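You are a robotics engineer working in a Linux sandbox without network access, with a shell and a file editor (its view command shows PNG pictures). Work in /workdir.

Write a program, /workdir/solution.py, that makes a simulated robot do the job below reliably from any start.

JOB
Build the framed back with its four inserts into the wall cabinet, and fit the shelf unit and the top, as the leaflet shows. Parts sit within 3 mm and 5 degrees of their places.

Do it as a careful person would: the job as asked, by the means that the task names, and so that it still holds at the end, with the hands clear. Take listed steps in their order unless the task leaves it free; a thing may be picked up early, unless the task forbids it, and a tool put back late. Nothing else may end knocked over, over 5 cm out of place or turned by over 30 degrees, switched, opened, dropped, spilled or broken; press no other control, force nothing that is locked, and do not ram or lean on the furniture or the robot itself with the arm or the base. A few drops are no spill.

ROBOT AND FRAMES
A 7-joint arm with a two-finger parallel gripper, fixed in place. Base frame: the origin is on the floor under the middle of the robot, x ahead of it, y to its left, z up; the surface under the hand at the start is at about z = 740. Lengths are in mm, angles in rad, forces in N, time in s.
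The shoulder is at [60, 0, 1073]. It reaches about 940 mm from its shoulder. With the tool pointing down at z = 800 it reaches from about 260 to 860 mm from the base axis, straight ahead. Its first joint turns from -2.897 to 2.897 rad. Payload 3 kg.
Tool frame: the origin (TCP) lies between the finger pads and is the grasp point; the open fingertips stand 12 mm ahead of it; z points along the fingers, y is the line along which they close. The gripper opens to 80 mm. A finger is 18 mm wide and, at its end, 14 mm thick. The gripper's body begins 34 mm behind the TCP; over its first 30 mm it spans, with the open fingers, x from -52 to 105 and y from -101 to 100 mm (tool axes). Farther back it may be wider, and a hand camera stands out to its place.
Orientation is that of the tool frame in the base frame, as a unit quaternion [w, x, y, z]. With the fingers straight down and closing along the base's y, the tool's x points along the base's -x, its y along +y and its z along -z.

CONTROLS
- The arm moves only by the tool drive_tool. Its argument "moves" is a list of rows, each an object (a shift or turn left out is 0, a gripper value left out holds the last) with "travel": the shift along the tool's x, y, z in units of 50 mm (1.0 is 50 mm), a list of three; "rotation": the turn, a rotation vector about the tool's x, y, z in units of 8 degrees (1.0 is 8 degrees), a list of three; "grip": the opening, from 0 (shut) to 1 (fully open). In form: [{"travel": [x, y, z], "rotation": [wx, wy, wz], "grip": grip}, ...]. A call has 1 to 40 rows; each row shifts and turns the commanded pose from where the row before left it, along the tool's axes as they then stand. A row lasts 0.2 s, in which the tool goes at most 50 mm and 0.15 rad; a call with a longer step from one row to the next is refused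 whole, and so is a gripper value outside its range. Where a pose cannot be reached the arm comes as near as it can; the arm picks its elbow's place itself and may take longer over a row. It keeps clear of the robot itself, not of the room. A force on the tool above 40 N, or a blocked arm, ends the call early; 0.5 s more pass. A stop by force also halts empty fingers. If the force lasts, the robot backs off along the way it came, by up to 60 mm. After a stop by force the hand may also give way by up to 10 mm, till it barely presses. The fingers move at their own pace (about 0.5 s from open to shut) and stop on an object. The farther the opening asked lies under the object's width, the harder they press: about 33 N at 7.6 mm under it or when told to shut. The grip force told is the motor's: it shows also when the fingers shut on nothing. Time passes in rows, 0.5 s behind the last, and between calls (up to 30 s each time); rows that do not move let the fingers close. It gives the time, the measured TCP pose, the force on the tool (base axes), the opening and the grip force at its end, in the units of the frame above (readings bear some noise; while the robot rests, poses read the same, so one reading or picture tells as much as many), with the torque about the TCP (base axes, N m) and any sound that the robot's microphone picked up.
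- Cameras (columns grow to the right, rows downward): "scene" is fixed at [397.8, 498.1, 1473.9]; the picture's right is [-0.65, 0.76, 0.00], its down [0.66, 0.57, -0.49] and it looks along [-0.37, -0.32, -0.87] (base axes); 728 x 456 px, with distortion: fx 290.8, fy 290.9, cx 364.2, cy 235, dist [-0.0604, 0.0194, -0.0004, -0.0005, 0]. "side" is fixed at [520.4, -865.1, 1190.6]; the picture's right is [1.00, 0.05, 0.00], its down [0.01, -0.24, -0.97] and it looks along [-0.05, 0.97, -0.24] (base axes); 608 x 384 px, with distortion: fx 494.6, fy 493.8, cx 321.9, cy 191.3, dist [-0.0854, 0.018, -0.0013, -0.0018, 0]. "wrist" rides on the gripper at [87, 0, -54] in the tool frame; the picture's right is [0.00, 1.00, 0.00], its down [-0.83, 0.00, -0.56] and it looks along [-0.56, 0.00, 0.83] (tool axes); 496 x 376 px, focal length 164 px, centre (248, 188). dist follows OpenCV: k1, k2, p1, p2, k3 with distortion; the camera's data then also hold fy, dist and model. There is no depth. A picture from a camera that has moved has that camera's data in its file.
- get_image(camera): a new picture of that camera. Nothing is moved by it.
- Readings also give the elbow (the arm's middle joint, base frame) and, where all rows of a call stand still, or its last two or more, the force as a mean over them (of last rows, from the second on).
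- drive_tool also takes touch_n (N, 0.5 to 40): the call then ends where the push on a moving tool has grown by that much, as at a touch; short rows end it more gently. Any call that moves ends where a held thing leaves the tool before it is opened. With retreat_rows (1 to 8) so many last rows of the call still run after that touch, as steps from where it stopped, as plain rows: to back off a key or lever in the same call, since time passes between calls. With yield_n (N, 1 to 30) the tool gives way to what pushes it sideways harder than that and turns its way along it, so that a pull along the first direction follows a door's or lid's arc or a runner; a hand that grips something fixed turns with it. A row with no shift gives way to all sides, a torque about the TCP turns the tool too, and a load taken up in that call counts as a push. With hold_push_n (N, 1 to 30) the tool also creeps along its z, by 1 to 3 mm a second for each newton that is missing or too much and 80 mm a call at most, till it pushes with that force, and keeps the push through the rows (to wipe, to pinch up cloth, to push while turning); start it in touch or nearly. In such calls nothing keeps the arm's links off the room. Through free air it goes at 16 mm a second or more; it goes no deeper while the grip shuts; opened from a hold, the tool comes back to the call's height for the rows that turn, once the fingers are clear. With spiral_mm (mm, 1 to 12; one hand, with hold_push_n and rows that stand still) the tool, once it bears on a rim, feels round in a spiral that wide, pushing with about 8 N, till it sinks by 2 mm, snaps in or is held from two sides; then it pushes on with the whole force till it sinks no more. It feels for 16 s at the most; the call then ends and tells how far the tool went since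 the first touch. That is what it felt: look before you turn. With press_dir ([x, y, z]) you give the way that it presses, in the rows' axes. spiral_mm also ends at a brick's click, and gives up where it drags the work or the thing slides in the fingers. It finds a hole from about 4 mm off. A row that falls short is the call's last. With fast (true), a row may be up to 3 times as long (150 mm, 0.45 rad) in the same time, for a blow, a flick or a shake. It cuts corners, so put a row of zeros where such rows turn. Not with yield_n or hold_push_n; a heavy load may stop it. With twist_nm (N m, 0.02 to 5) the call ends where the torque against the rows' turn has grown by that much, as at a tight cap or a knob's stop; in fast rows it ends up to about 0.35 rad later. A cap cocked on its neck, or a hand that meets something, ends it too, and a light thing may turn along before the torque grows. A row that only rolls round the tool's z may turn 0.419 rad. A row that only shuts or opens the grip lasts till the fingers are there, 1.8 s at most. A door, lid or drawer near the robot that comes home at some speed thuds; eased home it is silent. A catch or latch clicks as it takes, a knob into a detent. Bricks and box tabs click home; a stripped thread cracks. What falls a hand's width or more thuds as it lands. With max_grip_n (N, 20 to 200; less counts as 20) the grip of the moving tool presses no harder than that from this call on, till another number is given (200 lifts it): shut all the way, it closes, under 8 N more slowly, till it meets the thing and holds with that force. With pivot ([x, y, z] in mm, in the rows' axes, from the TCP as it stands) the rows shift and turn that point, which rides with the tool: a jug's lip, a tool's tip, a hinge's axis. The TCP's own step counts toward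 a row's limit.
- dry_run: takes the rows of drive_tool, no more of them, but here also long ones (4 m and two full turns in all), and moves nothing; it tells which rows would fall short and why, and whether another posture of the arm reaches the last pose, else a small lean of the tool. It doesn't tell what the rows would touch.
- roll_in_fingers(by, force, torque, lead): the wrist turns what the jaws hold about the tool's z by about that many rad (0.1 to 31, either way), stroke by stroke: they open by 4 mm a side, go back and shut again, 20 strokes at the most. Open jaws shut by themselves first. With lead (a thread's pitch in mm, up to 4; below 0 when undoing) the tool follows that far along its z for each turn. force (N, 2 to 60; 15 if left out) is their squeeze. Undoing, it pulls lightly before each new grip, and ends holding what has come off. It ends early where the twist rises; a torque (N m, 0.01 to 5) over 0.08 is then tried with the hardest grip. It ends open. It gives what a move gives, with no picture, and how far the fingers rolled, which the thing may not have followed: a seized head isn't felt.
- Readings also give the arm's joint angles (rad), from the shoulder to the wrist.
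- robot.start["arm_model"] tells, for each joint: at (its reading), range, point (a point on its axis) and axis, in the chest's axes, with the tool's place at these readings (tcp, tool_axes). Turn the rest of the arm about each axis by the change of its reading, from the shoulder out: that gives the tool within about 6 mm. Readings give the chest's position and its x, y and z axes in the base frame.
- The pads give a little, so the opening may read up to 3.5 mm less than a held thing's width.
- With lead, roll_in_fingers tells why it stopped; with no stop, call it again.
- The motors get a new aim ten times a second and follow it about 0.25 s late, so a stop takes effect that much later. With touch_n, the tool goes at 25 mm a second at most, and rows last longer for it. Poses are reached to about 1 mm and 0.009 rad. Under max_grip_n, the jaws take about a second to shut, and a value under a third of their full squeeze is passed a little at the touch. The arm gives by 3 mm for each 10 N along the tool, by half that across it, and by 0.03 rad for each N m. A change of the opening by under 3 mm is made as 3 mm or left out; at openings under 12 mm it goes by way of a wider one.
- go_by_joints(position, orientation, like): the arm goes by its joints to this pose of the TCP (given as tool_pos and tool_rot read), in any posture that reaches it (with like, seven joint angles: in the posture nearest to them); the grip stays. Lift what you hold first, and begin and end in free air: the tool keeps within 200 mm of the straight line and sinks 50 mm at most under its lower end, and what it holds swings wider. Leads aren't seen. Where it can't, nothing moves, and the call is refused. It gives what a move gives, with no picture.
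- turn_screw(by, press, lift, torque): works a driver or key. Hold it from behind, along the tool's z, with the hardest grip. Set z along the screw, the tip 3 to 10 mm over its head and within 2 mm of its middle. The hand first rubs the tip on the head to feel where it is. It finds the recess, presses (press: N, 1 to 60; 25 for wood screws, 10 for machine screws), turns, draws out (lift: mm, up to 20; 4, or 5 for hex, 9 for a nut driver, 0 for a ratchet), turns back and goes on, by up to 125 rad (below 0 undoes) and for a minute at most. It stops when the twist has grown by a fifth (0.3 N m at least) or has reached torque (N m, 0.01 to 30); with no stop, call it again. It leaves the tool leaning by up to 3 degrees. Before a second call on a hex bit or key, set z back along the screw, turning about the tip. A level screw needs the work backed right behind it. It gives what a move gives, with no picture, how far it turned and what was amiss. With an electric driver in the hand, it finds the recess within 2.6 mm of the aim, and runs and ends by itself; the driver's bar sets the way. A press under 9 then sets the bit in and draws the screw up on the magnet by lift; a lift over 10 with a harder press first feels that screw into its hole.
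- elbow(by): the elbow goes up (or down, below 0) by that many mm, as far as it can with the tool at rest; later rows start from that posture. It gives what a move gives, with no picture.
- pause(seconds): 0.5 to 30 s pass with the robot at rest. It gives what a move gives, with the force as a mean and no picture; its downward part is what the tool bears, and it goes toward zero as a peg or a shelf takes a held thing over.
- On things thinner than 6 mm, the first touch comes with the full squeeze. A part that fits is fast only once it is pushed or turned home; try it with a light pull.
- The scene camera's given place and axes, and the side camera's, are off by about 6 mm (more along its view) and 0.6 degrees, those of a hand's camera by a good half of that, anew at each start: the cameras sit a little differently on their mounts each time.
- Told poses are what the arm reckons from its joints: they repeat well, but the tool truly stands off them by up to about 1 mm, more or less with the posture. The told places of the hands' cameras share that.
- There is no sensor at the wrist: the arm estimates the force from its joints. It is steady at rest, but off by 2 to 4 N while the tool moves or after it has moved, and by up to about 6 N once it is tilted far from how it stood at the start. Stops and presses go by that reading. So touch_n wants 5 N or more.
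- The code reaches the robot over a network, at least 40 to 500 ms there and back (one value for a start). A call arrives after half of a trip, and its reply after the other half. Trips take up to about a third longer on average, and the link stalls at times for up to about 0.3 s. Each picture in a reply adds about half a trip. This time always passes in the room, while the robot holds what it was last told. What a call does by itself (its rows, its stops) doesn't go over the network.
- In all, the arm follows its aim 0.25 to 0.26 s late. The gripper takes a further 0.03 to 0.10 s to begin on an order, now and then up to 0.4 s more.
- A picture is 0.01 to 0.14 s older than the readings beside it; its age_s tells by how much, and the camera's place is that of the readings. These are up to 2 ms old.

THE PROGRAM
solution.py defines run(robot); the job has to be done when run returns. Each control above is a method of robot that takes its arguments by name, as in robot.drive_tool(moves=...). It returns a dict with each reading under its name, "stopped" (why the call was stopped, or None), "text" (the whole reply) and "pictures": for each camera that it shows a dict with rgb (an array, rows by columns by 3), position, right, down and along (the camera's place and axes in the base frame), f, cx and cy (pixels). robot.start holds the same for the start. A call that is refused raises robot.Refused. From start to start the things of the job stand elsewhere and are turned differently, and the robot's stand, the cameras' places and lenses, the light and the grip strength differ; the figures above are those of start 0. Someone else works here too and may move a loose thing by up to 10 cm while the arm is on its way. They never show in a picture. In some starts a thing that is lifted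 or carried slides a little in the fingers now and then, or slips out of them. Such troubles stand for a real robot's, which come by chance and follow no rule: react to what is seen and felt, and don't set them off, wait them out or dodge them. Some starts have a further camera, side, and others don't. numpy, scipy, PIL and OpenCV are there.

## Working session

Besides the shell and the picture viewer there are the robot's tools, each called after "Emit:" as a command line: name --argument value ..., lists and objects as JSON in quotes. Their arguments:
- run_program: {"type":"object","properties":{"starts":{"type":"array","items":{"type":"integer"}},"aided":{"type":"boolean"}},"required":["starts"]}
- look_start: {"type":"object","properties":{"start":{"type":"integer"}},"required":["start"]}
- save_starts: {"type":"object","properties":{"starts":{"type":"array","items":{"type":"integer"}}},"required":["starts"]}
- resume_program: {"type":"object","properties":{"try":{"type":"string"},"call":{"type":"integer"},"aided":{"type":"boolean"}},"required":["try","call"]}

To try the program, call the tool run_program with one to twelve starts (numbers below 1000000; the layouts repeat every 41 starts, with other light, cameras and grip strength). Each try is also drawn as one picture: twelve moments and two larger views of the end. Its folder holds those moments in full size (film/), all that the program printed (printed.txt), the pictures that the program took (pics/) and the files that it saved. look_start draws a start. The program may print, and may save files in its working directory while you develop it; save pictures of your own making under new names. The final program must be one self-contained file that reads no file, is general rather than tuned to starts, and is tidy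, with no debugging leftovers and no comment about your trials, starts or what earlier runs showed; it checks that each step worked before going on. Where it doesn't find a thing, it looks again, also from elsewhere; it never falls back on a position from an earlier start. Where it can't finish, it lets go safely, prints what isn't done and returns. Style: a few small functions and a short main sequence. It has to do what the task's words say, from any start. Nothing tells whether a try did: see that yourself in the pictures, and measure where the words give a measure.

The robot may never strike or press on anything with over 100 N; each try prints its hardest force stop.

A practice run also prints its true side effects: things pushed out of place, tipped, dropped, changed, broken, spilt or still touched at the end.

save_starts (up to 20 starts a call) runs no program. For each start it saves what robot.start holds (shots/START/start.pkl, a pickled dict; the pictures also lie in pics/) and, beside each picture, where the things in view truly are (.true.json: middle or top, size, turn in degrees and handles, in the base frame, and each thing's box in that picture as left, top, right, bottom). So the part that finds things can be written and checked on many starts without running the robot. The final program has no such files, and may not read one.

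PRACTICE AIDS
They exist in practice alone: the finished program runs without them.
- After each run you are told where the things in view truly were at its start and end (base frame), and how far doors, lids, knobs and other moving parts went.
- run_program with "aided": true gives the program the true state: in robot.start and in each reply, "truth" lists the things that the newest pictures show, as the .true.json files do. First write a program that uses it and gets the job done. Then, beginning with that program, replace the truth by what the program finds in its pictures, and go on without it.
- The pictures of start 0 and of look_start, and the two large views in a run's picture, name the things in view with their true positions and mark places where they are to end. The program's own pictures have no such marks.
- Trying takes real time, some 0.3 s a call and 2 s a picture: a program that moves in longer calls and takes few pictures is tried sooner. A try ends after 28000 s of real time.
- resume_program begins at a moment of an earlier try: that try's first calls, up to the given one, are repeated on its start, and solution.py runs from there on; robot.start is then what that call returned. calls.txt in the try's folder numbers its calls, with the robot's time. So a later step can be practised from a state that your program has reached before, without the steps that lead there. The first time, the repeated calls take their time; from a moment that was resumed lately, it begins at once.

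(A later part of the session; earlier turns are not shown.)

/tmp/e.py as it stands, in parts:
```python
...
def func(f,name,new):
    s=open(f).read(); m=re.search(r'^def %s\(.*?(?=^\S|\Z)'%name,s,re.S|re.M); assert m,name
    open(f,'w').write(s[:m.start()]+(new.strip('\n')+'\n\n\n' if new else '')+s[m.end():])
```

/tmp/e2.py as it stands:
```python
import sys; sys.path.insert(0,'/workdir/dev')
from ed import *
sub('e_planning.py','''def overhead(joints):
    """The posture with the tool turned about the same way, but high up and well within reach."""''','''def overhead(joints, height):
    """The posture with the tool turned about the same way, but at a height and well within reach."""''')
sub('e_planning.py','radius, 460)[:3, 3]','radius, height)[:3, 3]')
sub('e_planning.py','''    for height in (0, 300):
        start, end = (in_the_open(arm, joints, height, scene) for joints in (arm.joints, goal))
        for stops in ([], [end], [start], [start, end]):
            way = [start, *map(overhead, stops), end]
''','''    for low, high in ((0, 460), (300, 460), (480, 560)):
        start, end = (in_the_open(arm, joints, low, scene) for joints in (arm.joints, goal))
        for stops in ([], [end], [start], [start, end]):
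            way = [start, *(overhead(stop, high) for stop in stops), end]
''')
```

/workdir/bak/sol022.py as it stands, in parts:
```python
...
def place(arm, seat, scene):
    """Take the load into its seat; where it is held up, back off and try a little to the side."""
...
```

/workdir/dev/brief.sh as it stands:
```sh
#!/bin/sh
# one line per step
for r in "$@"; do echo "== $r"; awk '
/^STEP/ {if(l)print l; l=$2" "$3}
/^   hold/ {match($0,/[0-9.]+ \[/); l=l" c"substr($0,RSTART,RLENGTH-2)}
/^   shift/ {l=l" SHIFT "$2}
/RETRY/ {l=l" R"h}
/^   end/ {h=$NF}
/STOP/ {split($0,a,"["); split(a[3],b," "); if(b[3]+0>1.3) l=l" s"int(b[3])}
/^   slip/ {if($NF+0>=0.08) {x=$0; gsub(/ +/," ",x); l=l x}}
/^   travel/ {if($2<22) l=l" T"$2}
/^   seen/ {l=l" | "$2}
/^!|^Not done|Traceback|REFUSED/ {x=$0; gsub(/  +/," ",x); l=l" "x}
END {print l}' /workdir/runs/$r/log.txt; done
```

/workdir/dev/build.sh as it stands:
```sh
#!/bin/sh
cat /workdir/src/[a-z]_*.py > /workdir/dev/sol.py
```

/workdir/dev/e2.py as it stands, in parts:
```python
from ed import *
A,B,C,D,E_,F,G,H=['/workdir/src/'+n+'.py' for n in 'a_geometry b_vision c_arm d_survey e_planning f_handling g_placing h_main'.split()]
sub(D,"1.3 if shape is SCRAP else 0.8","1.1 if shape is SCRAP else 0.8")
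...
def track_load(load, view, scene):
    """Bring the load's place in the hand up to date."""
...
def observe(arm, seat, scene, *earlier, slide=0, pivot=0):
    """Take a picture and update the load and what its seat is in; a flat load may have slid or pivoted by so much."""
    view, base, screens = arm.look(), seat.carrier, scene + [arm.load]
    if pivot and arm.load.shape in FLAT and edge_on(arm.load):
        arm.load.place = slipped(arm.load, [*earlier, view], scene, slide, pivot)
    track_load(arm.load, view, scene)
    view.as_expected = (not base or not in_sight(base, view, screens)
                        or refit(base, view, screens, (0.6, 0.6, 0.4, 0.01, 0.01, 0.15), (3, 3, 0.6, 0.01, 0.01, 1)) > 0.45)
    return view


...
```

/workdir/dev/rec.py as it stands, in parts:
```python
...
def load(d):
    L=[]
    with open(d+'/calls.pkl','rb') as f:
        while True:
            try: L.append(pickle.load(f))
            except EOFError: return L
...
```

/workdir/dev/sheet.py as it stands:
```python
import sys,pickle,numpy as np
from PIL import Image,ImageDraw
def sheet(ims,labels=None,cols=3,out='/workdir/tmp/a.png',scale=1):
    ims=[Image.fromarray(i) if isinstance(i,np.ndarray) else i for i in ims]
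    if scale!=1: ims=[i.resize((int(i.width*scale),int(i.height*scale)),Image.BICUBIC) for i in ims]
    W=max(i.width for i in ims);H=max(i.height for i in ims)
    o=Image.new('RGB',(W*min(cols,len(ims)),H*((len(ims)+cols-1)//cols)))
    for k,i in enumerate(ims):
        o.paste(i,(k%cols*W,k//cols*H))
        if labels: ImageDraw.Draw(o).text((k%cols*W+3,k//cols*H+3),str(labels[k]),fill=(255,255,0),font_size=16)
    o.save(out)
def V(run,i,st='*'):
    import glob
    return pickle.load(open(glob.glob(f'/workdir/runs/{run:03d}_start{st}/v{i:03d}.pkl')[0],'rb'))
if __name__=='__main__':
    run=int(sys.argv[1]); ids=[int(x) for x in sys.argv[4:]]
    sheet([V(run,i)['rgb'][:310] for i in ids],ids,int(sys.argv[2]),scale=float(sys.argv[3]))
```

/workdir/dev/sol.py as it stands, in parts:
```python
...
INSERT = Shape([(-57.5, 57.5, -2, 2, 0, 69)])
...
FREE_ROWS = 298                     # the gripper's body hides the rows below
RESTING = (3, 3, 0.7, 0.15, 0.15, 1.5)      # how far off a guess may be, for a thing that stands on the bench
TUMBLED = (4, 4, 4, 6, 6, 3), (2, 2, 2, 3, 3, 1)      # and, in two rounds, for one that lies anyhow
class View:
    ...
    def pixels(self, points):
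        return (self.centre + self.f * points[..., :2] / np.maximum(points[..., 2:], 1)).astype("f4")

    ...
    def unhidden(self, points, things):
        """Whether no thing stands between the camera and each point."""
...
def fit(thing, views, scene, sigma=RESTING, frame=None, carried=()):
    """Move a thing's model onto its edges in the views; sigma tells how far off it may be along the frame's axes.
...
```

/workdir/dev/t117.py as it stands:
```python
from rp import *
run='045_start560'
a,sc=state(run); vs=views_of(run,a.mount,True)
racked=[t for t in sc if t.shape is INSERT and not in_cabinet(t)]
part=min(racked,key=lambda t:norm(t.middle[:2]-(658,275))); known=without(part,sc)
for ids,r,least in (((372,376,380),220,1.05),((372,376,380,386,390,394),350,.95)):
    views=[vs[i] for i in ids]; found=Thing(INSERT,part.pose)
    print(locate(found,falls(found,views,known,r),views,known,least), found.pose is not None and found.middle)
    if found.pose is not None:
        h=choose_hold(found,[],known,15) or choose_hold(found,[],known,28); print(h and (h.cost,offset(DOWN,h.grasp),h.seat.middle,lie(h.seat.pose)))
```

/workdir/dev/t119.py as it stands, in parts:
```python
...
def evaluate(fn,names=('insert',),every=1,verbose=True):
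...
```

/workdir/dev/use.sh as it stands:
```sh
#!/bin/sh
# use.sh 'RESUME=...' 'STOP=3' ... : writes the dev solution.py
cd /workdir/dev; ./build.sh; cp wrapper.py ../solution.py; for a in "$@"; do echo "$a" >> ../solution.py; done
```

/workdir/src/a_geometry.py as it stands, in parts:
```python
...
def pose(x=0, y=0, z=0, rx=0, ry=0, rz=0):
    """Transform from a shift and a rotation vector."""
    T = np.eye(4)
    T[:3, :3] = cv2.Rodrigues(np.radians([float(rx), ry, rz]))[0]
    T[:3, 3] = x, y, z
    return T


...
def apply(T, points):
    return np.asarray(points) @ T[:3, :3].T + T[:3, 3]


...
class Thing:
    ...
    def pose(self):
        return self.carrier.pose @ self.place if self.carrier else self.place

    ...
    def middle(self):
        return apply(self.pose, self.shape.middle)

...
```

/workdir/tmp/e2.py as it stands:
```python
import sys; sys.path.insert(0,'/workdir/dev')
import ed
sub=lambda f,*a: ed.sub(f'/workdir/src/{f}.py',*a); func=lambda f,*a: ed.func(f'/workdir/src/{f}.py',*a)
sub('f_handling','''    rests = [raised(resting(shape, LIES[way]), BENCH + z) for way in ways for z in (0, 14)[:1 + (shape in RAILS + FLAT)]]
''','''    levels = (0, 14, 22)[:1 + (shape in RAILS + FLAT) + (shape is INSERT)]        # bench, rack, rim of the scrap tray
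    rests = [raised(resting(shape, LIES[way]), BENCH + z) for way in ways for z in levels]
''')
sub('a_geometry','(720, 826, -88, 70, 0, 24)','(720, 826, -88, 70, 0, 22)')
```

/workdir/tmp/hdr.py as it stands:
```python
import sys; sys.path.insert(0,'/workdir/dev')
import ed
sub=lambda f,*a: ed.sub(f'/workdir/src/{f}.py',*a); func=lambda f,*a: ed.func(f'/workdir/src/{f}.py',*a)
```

```bash
cd /workdir && (cat tmp/hdr.py; cat <<'E'
func('b_vision','slipped','''def cross_edges(view, pixels, upper, shape):
    """How clearly a view shows a flat part's cross edges, for many sets of pixels at which they may be.

    An insert's upper corner is a faint line over its whole width, and at its lower one the red colour ends.
    """
    def response(image, *kernel):
        return cv2.remap(cv2.filter2D(cv2.blur(image, (3, 1)), -1, np.c_[list(kernel)]), pixels, None, cv2.INTER_CUBIC)

    image = np.log(view.image + 20)
    step = norm(response(image, -1, -1, -1, 5, 6, 0, -6, -5, 1, 1, 1), axis=2) / 12
    if shape is INSERT:
        line = step + 1.5 * response(image.mean(2), -1, 0, 2, 0, -1).clip(0)
        end = np.minimum(step, response(view.redness, -1, -1, -1, 0, 1, 1, 1).clip(0) / 3)
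        step = np.where(upper, line[:, upper].min(1, keepdims=True), 2 * end ** 2)
    return step / (step + 0.15)


def slipped(load, views, scene, slide, pivot, proof):
    """Place in the hand of a flat part that may have slid or pivoted, by at most so much.

    It is seen edge-on, so only its cross edges tell. Those that no background can mimic must give some proof.
    """
    shape, view, pads, red = load.shape, views[-1], pose(*inv(load.place)[:3, 3]), load.shape is INSERT
    i = (shape.axis == 1) & (abs(shape.points[:, 1]) < 5.2) & (shape.points[:, 0] * load.place[0, 0] > -20)
    i[i] = view.unhidden(apply(load.pose, shape.points[i] + 0.03 * shape.outward[i]), [load])
    marks = np.concatenate([shape.points[i] * (1, spread, 1) for spread in ((0.2, 0.7, 1.25) if red else (1,))])
    upper = marks[:, 2] > shape.middle[2]
    if upper.all() or not upper.any():
        return load.place
    slips = np.array(list(itertools.product(np.arange(-slide, 0.8 + 0.7 * slide * red, 0.25),
                                            np.linspace(-pivot, pivot, min(10 * pivot, 120) + 1))))
    places = load.place @ pads @ np.array([pose(z=z, ry=turn) for z, turn in slips]) @ inv(pads)
    points = marks @ places[:, :3, :3].transpose(0, 2, 1) + places[:, None, :3, 3]
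    u = view.pixels(apply(inv(view.mount), points))
    batches = np.array_split(apply(view.tool, points).reshape(-1, 3) - (0, 0, 4), 40)
    clear = np.concatenate([view.unhidden(batch, scene) for batch in batches]).reshape(points.shape[:2])
    evidence = np.where(clear & (u[..., 1] < FREE_ROWS + 8), np.min([cross_edges(v, u, upper, shape) for v in views], 0), 0.25)
    top, bottom = evidence[:, upper].mean(1), evidence[:, ~upper].mean(1)
    merit, telling = (top + bottom, top / 3 + bottom) if red else (top + bottom / 2, top)
    best = (merit - abs(slips) @ (0.002 if red else 0.003, 0.008) - 0.006 * slips[:, 0].clip(0)).argmax()
    gain = telling[best] - telling[(abs(slips) <= ((1.3, 1.2) if red else (0.5, 0.3))).all(1)].max()
    print("   slip", slips[best], "%.2f %.2f %+.2f" % (top[best], bottom[best], gain))
    return places[best] if gain > proof else load.place
''')
sub('g_placing','''        arm.load.place = slipped(''','''        track_load(arm.load, view, scene)
        arm.load.place = slipped(''')
E
) > tmp/e2.py; python3 tmp/e2.py; dev/build.sh; cd dev; cat > t127.py <<'E'
from t119 import *
def fn(L,vs,*a):
    if eval(sys.argv[2]): sol.track_load(L,vs[-1],[])
    return slipped(L,vs,*a)
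evaluate(fn,eval(sys.argv[1]),2,int(sys.argv[3]))
E
(python3 t127.py "('insert',)" True 2 > ../tmp/o1.txt 2>&1;  python3 t127.py "('insert',)" False 1 >> ../tmp/o1.txt 2>&1 ) & python3 t127.py "('stile','muntin')" True 1 > ../tmp/o2.txt 2>&1; wait; cat ../tmp/o1.txt ../tmp/o2.txt
```

```text
still 130 x>1.6: 0  x>3: 0  z>3: 1 median [0. 0.]
real 11 x>1.6: 0  x>3: 0  z>3: 1 median [0.16 0.5 ]
synth 130 x>1.6: 0  x>3: 0  z>3: 13 median [0.2  0.95]
('still', ('269', 9, 1), array([1.5, 3.1]))
('synth', ('269', 9, 1), 22.9, 0.7, array([1. , 4.4]))
('synth', ('325', 4, 3), 17.6, 0.7, array([ 0.3, 17.9]))
('synth', ('352', 4, 1), 2.9, -0.9, array([0.8, 4.2]))
('synth', ('411', 10, 2), 23.4, -0.1, array([ 0. , 23.4]))
('synth', ('412', 9, 3), 6.0, 0.5, array([0.4, 6.9]))
('synth', ('413', 9, 3), 13.3, 0.5, array([ 0.2, 13.4]))
('synth', ('435', 9, 5), 20.9, -0.1, array([ 0., 21.]))
('real', ('447', 10, 1), array([ 1.5, 16.1]))
still 130 x>1.6: 0  x>3: 0  z>3: 1 median [0. 0.]
real 11 x>1.6: 0  x>3: 0  z>3: 1 median [0.17 0.6 ]
synth 130 x>1.6: 2  x>3: 2  z>3: 11 median [0.19 0.95]
('still', ('269', 9, 1), array([1.5, 3.1]))
('real', ('447', 10, 1), array([ 1.5, 17.1]))
still 144 x>1.6: 0  x>3: 0  z>3: 0 median [0. 0.]
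real 5 x>1.6: 0  x>3: 0  z>3: 0 median [0. 0.]
synth 144 x>1.6: 9  x>3: 3  z>3: 4 median [0.34 0.22]
```

```bash
cd /workdir/dev && python3 t117.py 2>&1 | tail -50; cat dv.py | head -80
```

```text
    insert 3 0.31 0.32 [531.  68. 798.] [0.8  0.6  0.09]
    crack [0.65 0.02]
    insert 4 0.29 0.72 [743. 176. 763.] [-0.  1.  0.]
    crack [0.59 0.06]
    insert 4 0.25 0.66 [718. 119. 764.] [0. 1. 0.]
    crack [0.63 0.02]
    insert 4 0.23 1.0 [783. 165. 765.] [-0.  1.  0.]
False False
    crack [0.01 0.25]
    insert 4 0.31 -0.19 [309. -79. 821.] [-0.51  0.73  0.46]
    insert 2 0.31 0.47 [312. -71. 824.] [-0.89 -0.37 -0.26]
    insert 1 0.31 0.29 [418. -72. 800.] [0.62 0.12 0.77]
    insert 3 0.31 0.32 [354. -76. 809.] [ 0.86 -0.17 -0.48]
    insert 0 0.31 0.29 [362. -72. 813.] [-0.62 -0.15  0.77]
    insert 3 0.31 0.31 [325. -72. 799.] [ 0.99 -0.05 -0.1 ]
    insert 0 0.31 0.49 [313. -62. 800.] [0.51 0.15 0.85]
    insert 2 0.31 0.38 [333. -68. 798.] [-0.89  0.43  0.11]
    insert 1 0.31 0.4 [381. -73. 802.] [-0.42  0.63  0.66]
    insert 0 0.31 0.44 [346. -71. 815.] [0.06 0.5  0.86]
    crack [0.63 0.02]
    insert 4 0.26 0.84 [774. 175. 764.] [ 0.  1. -0.]
    crack [0.59 0.05]
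    insert 4 0.26 0.65 [718. 119. 764.] [ 0.  1. -0.]
    crack [0.51 0.25]
    insert 4 0.16 0.37 [840. 458. 755.] [-0.  1.  0.]
    crack [0.52 0.27]
    insert 4 0.12 0.08 [834. 453. 764.] [ 0.  1. -0.]
False False
import os; os.environ['OMP_NUM_THREADS']='1'; os.environ['OPENBLAS_NUM_THREADS']='1'
import sys; sys.path.insert(0,'/workdir/dev')
from sol import *
import sol, time, pickle, glob
from sheet import sheet, V
np.set_printoptions(suppress=True,precision=2,linewidth=170)
def pp(T): return np.r_[T[:3,3],Rotation.from_matrix(T[:3,:3]).as_euler('xyz',degrees=True)]
def draw(v,things,scene=None,z=2,box=None,col=(0,255,0)):
    im=cv2.resize(v.image.clip(0,255).astype('u1'),None,fx=z,fy=z,interpolation=cv2.INTER_CUBIC)
    for t in things:
        if t.pose is None: continue
        u=Edges(v,t,things if scene is None else scene,np.eye(4)).pixels
        for p in u: cv2.circle(im,(int((p[0]+.5)*z*16-8),int((p[1]+.5)*z*16-8)),8,col,-1,cv2.LINE_AA,4)
    return im[:310*z] if box is None else im[box[1]*z:box[3]*z,box[0]*z:box[2]*z]

import rec
def views_of(d,mount=None,idx=False):
    L=rec.load(glob.glob('/workdir/runs/'+d)[0]); out={}; mount=MOUNT.copy() if mount is None else mount
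    for n,(name,kw,r) in enumerate(L):
        if isinstance(r,str): continue
        if name=='get_image' and kw['camera']=='wrist': out[n]=View(r['pictures']['wrist'],last['tool_pos'],last['gripper_width'],mount)
        elif 'tool_pos' in r: last=r
    return out if idx else list(out.values())
def step_pics(run,step):
    """call numbers of the pictures in a step"""
    out=[];on=False
    for l in open(f'/workdir/runs/{run}/log.txt'):
        if l.startswith('STEP'): on=int(l.split()[1])==step
        if on and l.strip().endswith('picture'): out.append(int(l.split()[0][1:]))
    return out
class A_: 
    def __init__(s): s.mount=MOUNT.copy()
def state(run,n=None):
    fs=sorted(glob.glob(f'/workdir/runs/{run}/state*.pkl'),key=lambda f:int(f.split('state')[-1][:-4]))
    if n is not None: fs=[f for f in fs if int(f.split('state')[-1][:-4])<=n]
    a=A_(); sc,ex=rec.restore(a,fs[-1]); return a,sc
def pics(run,step,which=None):
    a,sc=state(run); vs=views_of(run,a.mount,True); ids=step_pics(run,step)
    return [vs[i] for i in (ids if which is None else [ids[k] for k in which])]
```

```bash
cd /workdir && (cat tmp/hdr.py; cat <<'E'
sub('d_survey','''                score = [fit(twin, views, others, sigma) for sigma in ((RESTING,) if level else TUMBLED)][-1]
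''','''                score = [fit(twin, views, others, sigma) for sigma in ((RESTING,) if level else TUMBLED)][-1]
                score = fit(twin, views, others) if level and 0.4 < score < 0.7 else score
''')
E
) > tmp/e2.py; python3 tmp/e2.py; dev/build.sh; cd dev; python3 t117.py 2>&1 | grep -v crack | awk '$4>0.6 || /True|False/ || !/insert/'
```

```text
    insert 4 0.29 0.74 [743. 176. 763.] [-0.  1.  0.]
    insert 4 0.25 0.66 [718. 119. 764.] [0. 1. 0.]
    insert 4 0.23 1.0 [783. 165. 765.] [-0.  1.  0.]
False False
    insert 4 0.26 0.85 [774. 175. 764.] [ 0.  1. -0.]
    insert 4 0.26 0.65 [718. 119. 764.] [ 0.  1. -0.]
False False
```

```bash
cd /workdir && (cat tmp/hdr.py; cat <<'E'
sub('d_survey','''                score = fit(twin, views, others) if level and 0.4 < score < 0.7 else score
''','')
E
) > tmp/e2.py; python3 tmp/e2.py; dev/build.sh
cat dev/wrapper.py; for r in runs/03[3-7]_* runs/041_* runs/045_*; do [ -f $r/log.txt ] && grep -H "^! dropped" $r/log.txt | sed 's/runs.//; s/.log.txt:! dropped//; s/  */ /g' | while read l; do echo "$l  $(grep -c 'Not done' $r/log.txt)"; done; done
```

```text
import sys; sys.path.insert(0,'/workdir/dev')
import rec, sol, numpy as np, os
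RESUME=None      # state file
STOP=99          # number of parts after which to end
DROPS=lambda start: {}   # step -> 'low' or 'swing': practice drops
GYM=None         # start -> [(part name, kind)]: drop and recover parts without building
class Stop(Exception): pass
def mix(start,n=3):
    d=np.random.default_rng(start+7); return {int(k):'low' if d.random()<.55 else 'route' for k in d.choice(13,n,replace=False)}
def main(robot):
    install,survey,fetch,state=sol.install,sol.survey,sol.fetch,[]
    start=int(os.getcwd().split('start')[-1]); drops=DROPS(start); dice=np.random.default_rng(start)
    def logged(arm,shape,seats,scene):
        n=len(sol.riders(scene[0],scene))
        rec.save(robot,arm,scene)
        if n>=(STOP(start) if callable(STOP) else STOP): raise Stop
        print('STEP',n,sol.NAMES[shape]); install(arm,shape,seats,scene)
    def begin(arm,scene):
        state[:]=arm,scene
        if RESUME: scene[:]=rec.restore(arm,RESUME)[0]; arm.aim=arm.pose
        else: survey(arm,scene)
    def clumsy(arm,shape,seats,scene):
        seat=fetch(arm,shape,seats,scene); kind=drops.pop(len(sol.riders(scene[0],scene)),None)
        if GYM:
            if not only: only.append(arm.load)
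            elif sol.in_cabinet(seat): sol.put_back(arm,scene); raise Stop
        if kind=='route':
            def let_go():
                del arm.swing,arm.look; print('! practice drop route')
                load,arm.load=arm.load,None; arm.grip(min(80,arm.opening+25)); arm.grip(0); arm.load=load; raise sol.Dropped()
            def swing(q):
                if dice.random()<0.55:
                    sol.Arm.swing(arm,arm.joints+(q-arm.joints)*dice.uniform(0.15,1)); let_go()
                sol.Arm.swing(arm,q)
            arm.swing,arm.look=swing,let_go
        elif kind:
            print('! practice drop',kind)
            if kind=='low': arm.slide(sol.pose(*arm.aim[:3,0]*dice.uniform(-14,14))@sol.raised(arm.aim,dice.uniform(-30,0))@sol.pose(rx=dice.uniform(-2,2)),step=10)
            elif kind=='lay':
                S=[s for s in sol.itertools.islice(sol.spots(arm.home,np.eye(4),scene),400) if min(sol.gap(s,t,60) for t in scene)>45]; dice.shuffle(S)
                for s in S:
                    tool=sol.raised(s.pose,10)@sol.pose(rx=dice.choice([-14,14]))@sol.inv(arm.load.place); q=sol.reach(tool,100,45,scene,6)[1]
                    if q is not None: sol.travel(arm,q,scene); arm.slide(tool,step=20); break
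                load,arm.load=arm.load,None; arm.grip(45); arm.slide(sol.raised(arm.aim,80)); arm.grip(0); arm.load=load; raise sol.Dropped()
            else:
                way=(seat.middle-arm.load.middle)*dice.uniform(0.1,0.45); arm.slide(sol.raised(arm.aim,130),step=30)
                arm.slide(sol.pose(way[0],way[1])@sol.raised(arm.aim,0)@sol.pose(rx=dice.uniform(-6,6)),step=30)
            load,arm.load=arm.load,None; arm.grip(40); arm.grip(0); arm.load=load; raise sol.Dropped()
        return seat
    only=[]; choose=sol.choose_part; build=sol.build
    def chosen(shape,seats,scene):
        if not only: return choose(shape,seats,scene)
        p=only[0]; return p,sol.choose_hold(p,seats,sol.without(p,scene),15)
    def gym(arm,steps,scene):
        for n,(name,kind) in enumerate(GYM(start)):
            shape,places=next(s for s in sol.FRAME+sol.FILLING if sol.NAMES[s[0]].startswith(name)); only.clear(); drops[0]=kind
            rec.save(robot,arm,scene); print('STEP',n,name)
            try: install(arm,shape,sol.open_seats(shape,places,scene),scene)
            except Stop: print('! OK',name)
            except sol.Trouble as t:
                print('! FAIL',name,t); rec.save(robot,arm,scene)
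                if arm.load: sol.release(arm,sol.Thing(arm.load.shape,arm.load.pose),scene)
        raise Stop
    if GYM: sol.choose_part,sol.build=chosen,gym
    sol.install,sol.survey,sol.fetch=logged,begin,clumsy
    try: sol.run(robot); rec.save(robot,*state); print('! end')
    except Stop: print('! stopped')
    finally: sol.install,sol.survey,sol.fetch,sol.choose_part,sol.build=install,survey,fetch,choose,build
def run(robot): rec.wrap(main,robot)
033_start220 top at [ 531.54 402.9 1048.72] home [598.93 426.72 758.67]  0
033_start223 bottom rail at [439.01 409.21 780.87] home [307.44 574.68 754.75]  0
035_start259 insert at [693.52 96.96 868.35] home [694.12 97.86 778.05]  0
035_start276 shelf unit at [807.85 244.2 929.51] home [816.99 251.25 788.24]  0
035_start281 middle rail at [444.92 596.94 778.8 ] home [444.49 597.18 754. ]  0
036_start290 middle rail at [350.42 462.18 844.34] home [350.95 462.25 754.14]  1
036_start290 middle rail at [658.95 60.95 961.9 ] home [659.15 61.52 872.32]  1
036_start299 top at [491.64 480.62 976.67] home [522.87 504.81 758.43]  0
036_start313 stile at [ 414.57 343.35 1102.69] home [263.07 619.2 827.71]  0
036_start319 bottom rail at [207.18 357.95 925.01] home [-32.97 503.62 755.25]  0
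037_start337 top rail at [164.85 586.98 925.7 ] home [159.32 565.74 753.92]  1
037_start337 top rail at [155.18 581.22 834.85] home [154.89 581.31 745.05]  1
037_start355 stile at [263.84 760.7 858.64] home [263.45 760.82 829.14]  1
037_start357 insert at [ 549.34 245.18 1152.78] home [658.69 204.16 778.38]  1
037_start359 insert at [ 455.57 255.04 1038.53] home [517.42 133.18 776.52]  1
037_start361 insert at [566.48 139.59 907.33] home [552.99 97.79 776.87]  0
037_start361 insert at [632.62 88.37 843.63] home [633.59 87.98 761.14]  0
041_start378 middle rail at [179.38 533.64 790.34] home [178.53 534.94 753.25]  0
041_start388 top at [628.88 462.81 847.75] home [629.95 462.3 757.44]  0
041_start396 insert at [658.54 274.13 867.37] home [658.66 274.66 777.07]  1
041_start406 stile at [419.45 702.25 919.4 ] home [418.99 702.05 829.59]  1
045_start452 insert at [ 484.1 297.5 1045.28] home [588.69 203.52 776.86]  1
045_start452 insert at [363.42 293.29 956.32] home [363.22 292.78 769.25]  1
045_start456 bottom rail at [384.68 455.65 867.61] home [160.48 527.64 754.94]  0
045_start456 muntin at [ 44.67 612.35 1027.3 ] home [ 45.08 614.11 784.9 ]  0
045_start459 middle rail at [249.41 523.33 785.21] home [249.05 523.04 755.11]  0
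045_start459 middle rail at [246.81 520.26 784.64] home [247.04 520.18 754.94]  0
045_start478 insert at [ 658.12 275.6 1048.35] home [658.86 274.54 778.35]  0
045_start560 bottom rail at [352.43 693.86 845.38] home [350.87 694.44 756.38]  1
045_start560 insert at [657.88 274.86 950.55] home [658.48 274.95 778.13]  1
```

```bash
cd /workdir && cp -r src bak/src_run046 && dev/use.sh 'DROPS=lambda s:{k:"low" if np.random.default_rng(s*20+k).random()<.65 else "route" for k in (4,5,9,10)}' 'STOP=11' && tail -3 solution.py
```

```text
def run(robot): rec.wrap(main,robot)
DROPS=lambda s:{k:"low" if np.random.default_rng(s*20+k).random()<.65 else "route" for k in (4,5,9,10)}
STOP=11
```

Emit:
run_program --starts '[454,455,458,460,462,463,464,465,467,468,469,470]'

```text
start 454: the program ran to its end; ended at 1009 s after 615 calls; force stops 0; side effects: wc insert2 on the floor; picture: runs/046_start454/film.png
truly, at the start (base frame, mm): 
truly, at the end (base frame, mm): 
6.2  778.21]
! found again insert [26.81  0.01 37.58  8.24 49.18 -5.28] [0.   1.   0.03]
! measured insert [  78.25  -12.39   81.99   -7.37 -130.16  -12.01] [-0.  1. -0.]
! found again insert [   6.85 -142.06   18.22   49.85   93.56   93.57] [0. 1. 0.]
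! measured insert [   6.7  -143.65   14.75   49.62   93.81   93.81] [0. 1. 0.]
! found again shelf unit [ 38.94 -30.18   1.09  -0.01   0.04  -0.56] [0. 0. 1.]
! stood up insert 2
Not done, as the insert is not found. Still to fit: insert, middle rail, shelf unit, muntin, insert, insert, top rail, top.
! end
real 1181 s, waiting 808 s, 615 calls

start 455: the program ran to its end; ended at 1591 s after 825 calls; force stops 0; side effects: wc insert0 is still touched; picture: runs/046_start455/film.png
truly, at the start (base frame, mm): 
truly, at the end (base frame, mm): 
 10.64 -11.06 179.33] [ 0.11 -0.13  0.99]
! found again middle rail [   4.54   -1.46   15.24    1.93  -12.69 -179.4 ] [-0.03  0.14  0.99]
! measured middle rail [ 0.39 -0.05  0.86  0.23  0.32 -0.05] [-0.  0.  1.]
! found again middle rail [ 7.72 -1.23 16.39 -8.95 -0.42  0.08] [ 0.01 -0.15  0.99]
! measured middle rail [  -0.29   -0.12    0.03   -0.1    -0.33 -179.84] [0. 0. 1.]
! practice drop low
! dropped insert at [596.51 319.75 810.13] home [591.77 325.91 757.96]
Not done, as the insert is not found. Still to fit: insert, insert, top rail, top.
! end
real 1779 s, waiting 1330 s, 825 calls

start 458: the program ran to its end; ended at 553 s after 307 calls; force stops 0; side effects: none; picture: runs/046_start458/film.png
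truly, at the start (base frame, mm): 
truly, at the end (base frame, mm): 
! practice drop route
! dropped insert at [ 391.79  417.65 1034.24] home [623.43 168.42 777.08]
Not done, as the hand cannot get at the insert. Still to fit: insert, insert, middle rail, shelf unit, muntin, insert, insert, top rail, top.
! end
real 786 s, waiting 466 s, 307 calls

start 460: the program ran to its end; ended at 1309 s after 852 calls; force stops 0; side effects: none; picture: runs/046_start460/film.png
truly, at the start (base frame, mm): 
truly, at the end (base frame, mm): 
p low
! dropped insert at [525.8  125.8  841.52] home [517.79 132.58 775.92]
! found again insert [ 11.03 -29.05  14.43   7.63 123.71 123.66] [-0.  1.  0.]
! measured insert [ 10.8  -29.    14.37   7.55 123.68 123.61] [-0.  1. -0.]
! found again insert [-0.14 -0.87  2.67 -7.83  0.81 -0.04] [-0.01 -0.14  0.99]
! measured insert [ 0.11 -1.3   0.57 -7.71  0.1   0.18] [-0.   -0.13  0.99]
! practice drop route
! dropped insert at [532.93 147.51 982.38] home [502.85 139.89 755.49]
Not done, as the insert is not found. Still to fit: insert, top rail, top.
! end
real 1539 s, waiting 1135 s, 852 calls

start 462: the program ran to its end; ended at 609 s after 278 calls; force stops 0; side effects: wc rail low on the floor; picture: runs/046_start462/film.png
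truly, at the start (base frame, mm): wall cabinet carcass middle [354.0, 329.0, 847.0], turned 128.0 degrees; long rail middle [286.0, 578.0, 755.0], turned 42.0 degrees; long rail middle [220.0, 609.0, 755.0], turned 46.0 degrees; tenoned rail middle [253.0, 600.0, 754.0], turned 45.0 degrees; long stile middle [154.0, 652.0, 828.0], turned 135.0 degrees; short muntin middle [78.0, 576.0, 785.0], turned -45.0 degrees; long stile middle [192.0, 690.0, 828.0], turned -45.0 degrees; short muntin middle [116.0, 614.0, 785.0], turned -45.0 degrees; cherry insert middle [624.0, 239.0, 777.0], turned -45.0 degrees; cherry insert middle [588.0, 204.0, 777.0], turned -45.0 degrees; cherry insert middle [553.0, 168.0, 777.0], turned -45.0 degrees; cherry insert middle [518.0, 133.0, 777.0], turned -45.0 degrees; shelf unit middle [796.0, 311.0, 788.0], turned -26.0 degrees; cabinet top board middle [594.0, 480.0, 759.0], turned -116.0 degrees
truly, at the end (base frame, mm): wall cabinet carcass middle [354.0, 329.0, 847.0], turned 129.0 degrees; long rail middle [105.0, 233.0, 45.0], turned 11.0 degrees; long rail middle [220.0, 609.0, 755.0], turned 46.0 degrees; tenoned rail middle [253.0, 600.0, 754.0], turned 45.0 degrees; long stile middle [154.0, 652.0, 828.0], turned 135.0 degrees; short muntin middle [78.0, 576.0, 785.0], turned -45.0 degrees; long stile middle [192.0, 690.0, 828.0], turned -45.0 degrees; short muntin middle [116.0, 614.0, 785.0], turned -45.0 degrees; cherry insert middle [624.0, 239.0, 777.0], turned -45.0 degrees; cherry insert middle [588.0, 204.0, 777.0], turned -45.0 degrees; cherry insert middle [553.0, 168.0, 777.0], turned -45.0 degrees; cherry insert middle [518.0, 133.0, 777.0], turned -45.0 degrees; shelf unit middle [796.0, 311.0, 788.0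], turned -26.0 degrees; cabinet top board middle [594.0, 480.0, 759.0], turned -116.0 degrees
24 577.3  755.42]
! found again bottom rail [  1.5   23.05  19.85 -82.7    3.51  -4.09] [ 0.   -0.99  0.12]
! measured bottom rail [  1.59  22.46  21.3    5.38 124.73 125.  ] [ 0.  1. -0.]
! stood up bottom rail 2
! found again bottom rail [113.38 -82.63 479.74  61.21  61.51 -73.94] [ 0. -1. -0.]
! measured bottom rail [ 111.47 -109.26  482.66  -77.71   77.67   63.68] [ 0.  1. -0.]
Not done, as the bottom rail is not found. Still to fit: bottom rail, stile, stile, muntin, insert, insert, middle rail, shelf unit, muntin, insert, insert, top rail, top.
! end
real 766 s, waiting 424 s, 278 calls

start 463: the program ran to its end; ended at 700 s after 408 calls; force stops 0; side effects: none; picture: runs/046_start463/film.png
truly, at the start (base frame, mm): 
truly, at the end (base frame, mm): 
! practice drop low
! dropped insert at [595.72 195.63 844.07] home [588.   204.22 777.09]
! found again insert [ -1.03   4.12  20.01 107.93   0.19   0.11] [ 0.    0.95 -0.31]
! measured insert [ -0.98   4.27  18.89 107.4    0.1    0.04] [ 0.    0.95 -0.3 ]
! practice drop route
! dropped insert at [ 480.78  214.04 1044.87] home [517.53 133.27 777.02]
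Not done, as the insert is not found. Still to fit: insert, middle rail, shelf unit, muntin, insert, insert, top rail, top.
! end
real 959 s, waiting 608 s, 408 calls

start 464: the program ran to its end; ended at 522 s after 293 calls; force stops 0; side effects: none; picture: runs/046_start464/film.png
truly, at the start (base frame, mm): 
truly, at the end (base frame, mm): 
! practice drop route
! dropped insert at [ 511.55  387.8  1034.59] home [800.19 204.67 777.2 ]
Not done, as the hand cannot get at the insert. Still to fit: insert, insert, middle rail, shelf unit, muntin, insert, insert, top rail, top.
! end
real 813 s, waiting 461 s, 293 calls

start 465: the program ran to its end; ended at 1378 s after 792 calls; force stops 0; side effects: wc insert1 is still touched; picture: runs/046_start465/film.png
truly, at the start (base frame, mm): wall cabinet carcass middle [375.0, 443.0, 847.0], turned 110.0 degrees; long rail middle [252.0, 633.0, 755.0], turned 44.0 degrees; long rail middle [205.0, 701.0, 755.0], turned 49.0 degrees; tenoned rail middle [192.0, 628.0, 754.0], turned -135.0 degrees; long stile middle [154.0, 723.0, 828.0], turned 135.0 degrees; short muntin middle [78.0, 646.0, 785.0], turned -45.0 degrees; long stile middle [192.0, 761.0, 828.0], turned -45.0 degrees; short muntin middle [116.0, 684.0, 785.0], turned -45.0 degrees; cherry insert middle [624.0, 310.0, 777.0], turned -45.0 degrees; cherry insert middle [588.0, 274.0, 777.0], turned -45.0 degrees; cherry insert middle [553.0, 239.0, 777.0], turned -45.0 degrees; cherry insert middle [518.0, 204.0, 777.0], turned -45.0 degrees; shelf unit middle [750.0, 328.0, 788.0], turned 47.0 degrees; cabinet top board middle [539.0, 568.0, 759.0], turned -45.0 degrees
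truly, at the end (base frame, mm): wall cabinet carcass middle [374.0, 445.0, 847.0], turned 111.0 degrees; long rail middle [417.0, 461.0, 762.0], turned -69.0 degrees; long rail middle [205.0, 701.0, 755.0], turned 49.0 degrees; tenoned rail middle [417.0, 462.0, 849.0], turned 111.0 degrees; long stile middle [465.0, 338.0, 849.0], turned -69.0 degrees; short muntin middle [418.0, 461.0, 892.0], turned -69.0 degrees; long stile middle [370.0, 585.0, 849.0], turned 109.0 degrees; short muntin middle [417.0, 462.0, 806.0], turned -69.0 degrees; cherry insert middle [393.0, 522.0, 805.0], turned 111.0 degrees; cherry insert middle [669.0, -254.0, 1182.0], turned 48.0 degrees; cherry insert middle [441.0, 400.0, 805.0], turned 111.0 degrees; cherry insert middle [518.0, 204.0, 777.0], turned -45.0 degrees; shelf unit middle [345.0, 506.0, 798.0], turned 111.0 degrees; cabinet top board middle [539.0, 568.0, 759.0], turned -45.0 degrees
nsert [-0.74 -7.05  0.4   0.03 -0.78  7.65] [-0.99  0.13  0.01]
! measured insert [-0.14 -6.82 -0.45  0.2  -0.35  7.55] [-0.99  0.13  0.01]
! rake insert [534.52 293.1  854.19] [-0.  0. -1.] [ 24.35 -26.51   0.  ] False
! found again insert [ 51.16  84.67  69.55  59.6  -76.12  66.42] [0.09 1.   0.03]
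! measured insert [ 50.84  84.6   69.73  60.14 -75.82  66.94] [0.09 1.   0.01]
! practice drop low
! dropped insert at [670.71 255.47 843.52] home [673.96 251.29 761.97]
Not done, as the insert is not found. Still to fit: insert, insert, top rail, top.
! end
real 1504 s, waiting 1146 s, 792 calls

start 467: the program ran to its end; ended at 1732 s after 1151 calls; force stops 0; side effects: none; picture: runs/046_start467/film.png
truly, at the start (base frame, mm): 
truly, at the end (base frame, mm): 
 [  -0.3     2.13    0.06   -0.1     0.01 -178.36] [-1.    0.03  0.  ]
! stood up insert 0
! stood up insert 2
! found again insert [-0.19  1.9   0.69 -0.25 -0.07 -1.92] [-1.   -0.03  0.  ]
! measured insert [ 0.37  1.86  0.9  -0.33 -0.37 -2.32] [-1.   -0.04  0.01]
! stood up insert 0
! practice drop low
! dropped insert at [438.61 141.23 866.25] home [446.85 133.26 776.85]
! found again insert [ -15.03   -0.03    6.29  -10.89   12.64 -178.82] [ 0.12 -0.14  0.98]
! measured insert [-15.06  -0.02   6.68   7.84   7.1    0.45] [-0.12  0.13  0.98]
! stopped
real 1909 s, waiting 1472 s, 1151 calls

start 468: the program ran to its end; ended at 1547 s after 958 calls; force stops 3, the hardest at 121 N; side effects: none; picture: runs/046_start468/film.png
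truly, at the start (base frame, mm): 
truly, at the end (base frame, mm): 
1.87   0.19   4.47   8.54 179.57] [0.05 0.09 0.99]
! measured insert [  0.78  -1.2   -0.27   0.27  12.87 179.47] [0.   0.14 0.99]
! practice drop route
! dropped insert at [ 571.57  168.16 1004.75] home [620.71  95.24 776.98]
! found again insert [-57.48   3.56  60.24   3.62  91.46   1.51] [ 0.06  1.   -0.02]
! measured insert [-57.62   3.46  60.16   3.1   91.46   1.92] [ 0.06  1.   -0.01]
! found again insert [130.3   -8.6   40.78  78.27 -35.4  -37.99] [-0.  1.  0.]
Not done, as the insert is not found. Still to fit: insert, insert, top rail, top.
! end
real 1720 s, waiting 1201 s, 958 calls

start 469: the program ran to its end; ended at 1650 s after 1080 calls; force stops 0; side effects: wc insert0 on the floor; picture: runs/046_start469/film.png
truly, at the start (base frame, mm): 
truly, at the end (base frame, mm): 
-179.3    -0.34] [-0.99  0.13 -0.  ]
! measured insert [ -0.22  -7.16  69.31  11.69 179.58  -0.1 ] [-0.99  0.13  0.  ]
! stood up insert 0
! dropped insert at [623.74 240.08 867.91] home [623.52 240.28 777.72]
! found again insert [ -29.27   -0.84    7.7   -12.86   11.1  -178.92] [ 0.14 -0.13  0.98]
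! measured insert [-29.02  -0.61   7.37   7.42   7.95   0.6 ] [-0.14  0.13  0.98]
! practice drop route
! dropped insert at [ 494.62  231.88 1047.65] home [516.76 133.43 777.95]
Not done, as the insert is not found. Still to fit: insert, top rail, top.
! end
real 1811 s, waiting 1381 s, 1080 calls

start 470: the program ran to its end; ended at 1260 s after 762 calls; force stops 0; side effects: wc insert2 is still touched; picture: runs/046_start470/film.png
truly, at the start (base frame, mm): wall cabinet carcass middle [462.0, 295.0, 847.0], turned -45.0 degrees; long rail middle [417.0, 516.0, 755.0], turned 45.0 degrees; long rail middle [308.0, 576.0, 755.0], turned 41.0 degrees; tenoned rail middle [327.0, 506.0, 754.0], turned 48.0 degrees; long stile middle [225.0, 581.0, 828.0], turned 135.0 degrees; short muntin middle [148.0, 505.0, 785.0], turned -45.0 degrees; long stile middle [263.0, 619.0, 828.0], turned -45.0 degrees; short muntin middle [187.0, 543.0, 785.0], turned -45.0 degrees; cherry insert middle [694.0, 168.0, 777.0], turned -45.0 degrees; cherry insert middle [659.0, 133.0, 777.0], turned -45.0 degrees; cherry insert middle [624.0, 98.0, 777.0], turned -45.0 degrees; cherry insert middle [588.0, 62.0, 777.0], turned -45.0 degrees; shelf unit middle [809.0, 223.0, 788.0], turned -43.0 degrees; cabinet top board middle [629.0, 463.0, 759.0], turned -2.0 degrees
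truly, at the end (base frame, mm): wall cabinet carcass middle [463.0, 295.0, 847.0], turned -45.0 degrees; long rail middle [431.0, 262.0, 762.0], turned -45.0 degrees; long rail middle [308.0, 576.0, 755.0], turned 41.0 degrees; tenoned rail middle [431.0, 263.0, 849.0], turned 135.0 degrees; long stile middle [337.0, 355.0, 849.0], turned 137.0 degrees; short muntin middle [431.0, 263.0, 892.0], turned -45.0 degrees; long stile middle [525.0, 169.0, 849.0], turned -48.0 degrees; short muntin middle [431.0, 262.0, 806.0], turned -45.0 degrees; cherry insert middle [809.0, 92.0, 754.0], turned 135.0 degrees; cherry insert middle [385.0, 308.0, 805.0], turned -45.0 degrees; cherry insert middle [544.0, -316.0, 1182.0], turned 37.0 degrees; cherry insert middle [477.0, 217.0, 805.0], turned -45.0 degrees; shelf unit middle [515.0, 253.0, 798.0], turned -45.0 degrees; cabinet top board middle [629.0, 463.0, 759.0], turned -2.0 degrees
.68] [-0.56  0.   -0.83] [34.78  9.29  0.  ] True
! found again insert [  0.42  -0.8  -19.91  -0.05  -0.56  -0.06] [-0.  1.  0.]
! measured insert [ -0.26  -0.55  49.1    0.29 179.37  -0.13] [ 0.  1. -0.]
! found again insert [  -0.82    1.25    1.7    -0.82   -9.82 -179.66] [0.01 0.11 0.99]
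! measured insert [  -0.1     0.66    0.13    0.08  -10.25 -179.53] [-0.    0.11  0.99]
! practice drop low
! dropped insert at [631.5  111.81 828.85] home [625.98 117.73 756.01]
Not done, as the insert is not found. Still to fit: insert, insert, top rail, top.
! end
real 1498 s, waiting 1066 s, 762 calls
```

```bash
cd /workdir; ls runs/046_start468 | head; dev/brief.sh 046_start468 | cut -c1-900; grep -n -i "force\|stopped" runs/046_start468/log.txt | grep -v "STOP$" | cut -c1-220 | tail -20
```

```text
calls.pkl
calls.txt
film
film.png
log.txt
pics
printed.txt
solution.py
state133.pkl
state173.pkl
== 046_start468
0 bottom c8.7 | 0.90
1 stile c4.1 | 0.87
2 stile c3.1 | 0.51
3 muntin c2.5 | 0.59
4 insert c3.5 ! practice drop low ! dropped insert at [700.12 162.51 862.68] home [694.71 168.2 777.18] ! found again insert [ -1.34 -9.16 12.5 0.68 -26.48 -177.96] [-0.01 0.29 0.96] ! measured insert [ 0.46 -1.43 0.16 -0.63 -12.93 -179.43] [0.01 0.14 0.99] c6.8 | 0.60
5 insert c3.5 ! practice drop low ! dropped insert at [650.39 142.03 852.87] home [659.38 133.01 777.17] ! found again insert [ -0.8 -0.07 19.19 -0.73 -89.64 -155.88] [0.01 0.86 0.5 ] ! measured insert [ -0.84 -2.01 10.31 0.21 80.27 161.09] [0. 0.8 0.6] c0.5 | 0.39
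6 middle c8.0 | 0.93
7 shelf c0.0 | 0.87
8 muntin c0.0 | 0.73
9 insert ! rake insert [641.67 114.7 808.92] [ 0. 0. -1.] [34.75 -9.41 0. ] True ! rake insert [631.48 125.19 814. ] [-0.22 0.22 -0.95] [ 31.07 -18.19 0. ] True ! found again insert [-17.61 0.75 0.67 0.12 0.95 -0.77] [-0.02 0.8 0.6 ] ! measured insert [-17.8 0.42 0.07 -0.44 1.19 -0.97] [-0.03 0.8 0.61] ! rake insert [694.93 61.33 782.22] [-0. -0. -1.] [-25.46 25.45 0. ] False ! found again insert [ 10.54 16.56 -15.42 37.26 -0.75 2.53] [ 0.02 1. -0. ] ! found again insert [ -0.01 14.87 -16.7 37.2 0.07 1.59] [ 0. 1. -0.] ! measured insert [ 0.02 15.16 -16.38 37.21 0.24 1.63] [-0. 1. -0.] c0.7 ! found again insert [ -2.87 1.87 0.19 4.47 8.54 179.57] [0.05 0.09 0.99] ! measured insert [ 0.78 -1.2 -0.27 0.27 12.87 179.47] [0. 0.14 0.99] c0.0 ! practice drop route ! dropped insert at [ 571.57 168.16 1004.75] home [620.71 95.24 776.98] ! found again insert [-57.48 3.56 60.24 3.62 91.46 1.51] [ 
109:  #74 drive t=125.3 p=[432.7, 274.6, 771.5] F=[-0.7, -0.2, 0.8] T=[0.06, 0.09, 0.03] w=12.0 stopped in row 4: the force on the tool changed by as much a
178:  #122 drive t=204.4 p=[538.7, 213.8, 909.2] F=[-1.7, 1.0, 1.3] T=[0.0, -0.05, -0.01] w=12.0 stopped in row 4: the force on the tool changed by as much a
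302:  #208 drive t=348.7 p=[433.8, 274.2, 824.5] F=[-1.0, -0.3, 1.1] T=[-0.04, 0.0, 0.17] w=12.0 stopped in row 5: the force on the tool changed by as much a
478:  #324 drive t=520.7 p=[388.7, 299.1, 829.5] F=[-0.8, -1.3, 0.9] T=[0.17, 0.06, 0.02] w=4.4 stopped in row 4: the force on the tool changed by as much a
714:  #483 drive t=746.8 p=[479.8, 253.6, 931.1] F=[-2.9, -0.2, -1.0] T=[-0.04, -0.11, 0.09] w=12.0 stopped in row 4: the force on the tool changed by as much a
850:  #581 drive t=895.8 p=[433.3, 273.9, 906.2] F=[-1.3, 0.6, -0.1] T=[-0.02, 0.1, 0.21] w=12.0 stopped in row 4: the force on the tool changed by as much a
889:  #611 drive t=956.8 p=[659.9, 122.4, 804.9] F=[-0.2, 0.6, 2.4] T=[0.04, 0.19, 0.05] w=9.9 stopped in row 10: the force on the tool passed its limit at
927:  #645 drive t=1026.7 p=[646.4, 118.2, 795.0] F=[0.0, -0.2, 0.6] T=[-0.02, 0.24, 0.23] w=0.0 stopped in row 18: the force on the tool passed its limit at
928:  #646 drive t=1027.6 p=[646.3, 118.7, 795.0] F=[0.4, 1.5, 2.3] T=[-0.16, 0.12, 0.23] w=0.0 stopped in row 2: the force on the tool passed its limit at 
```

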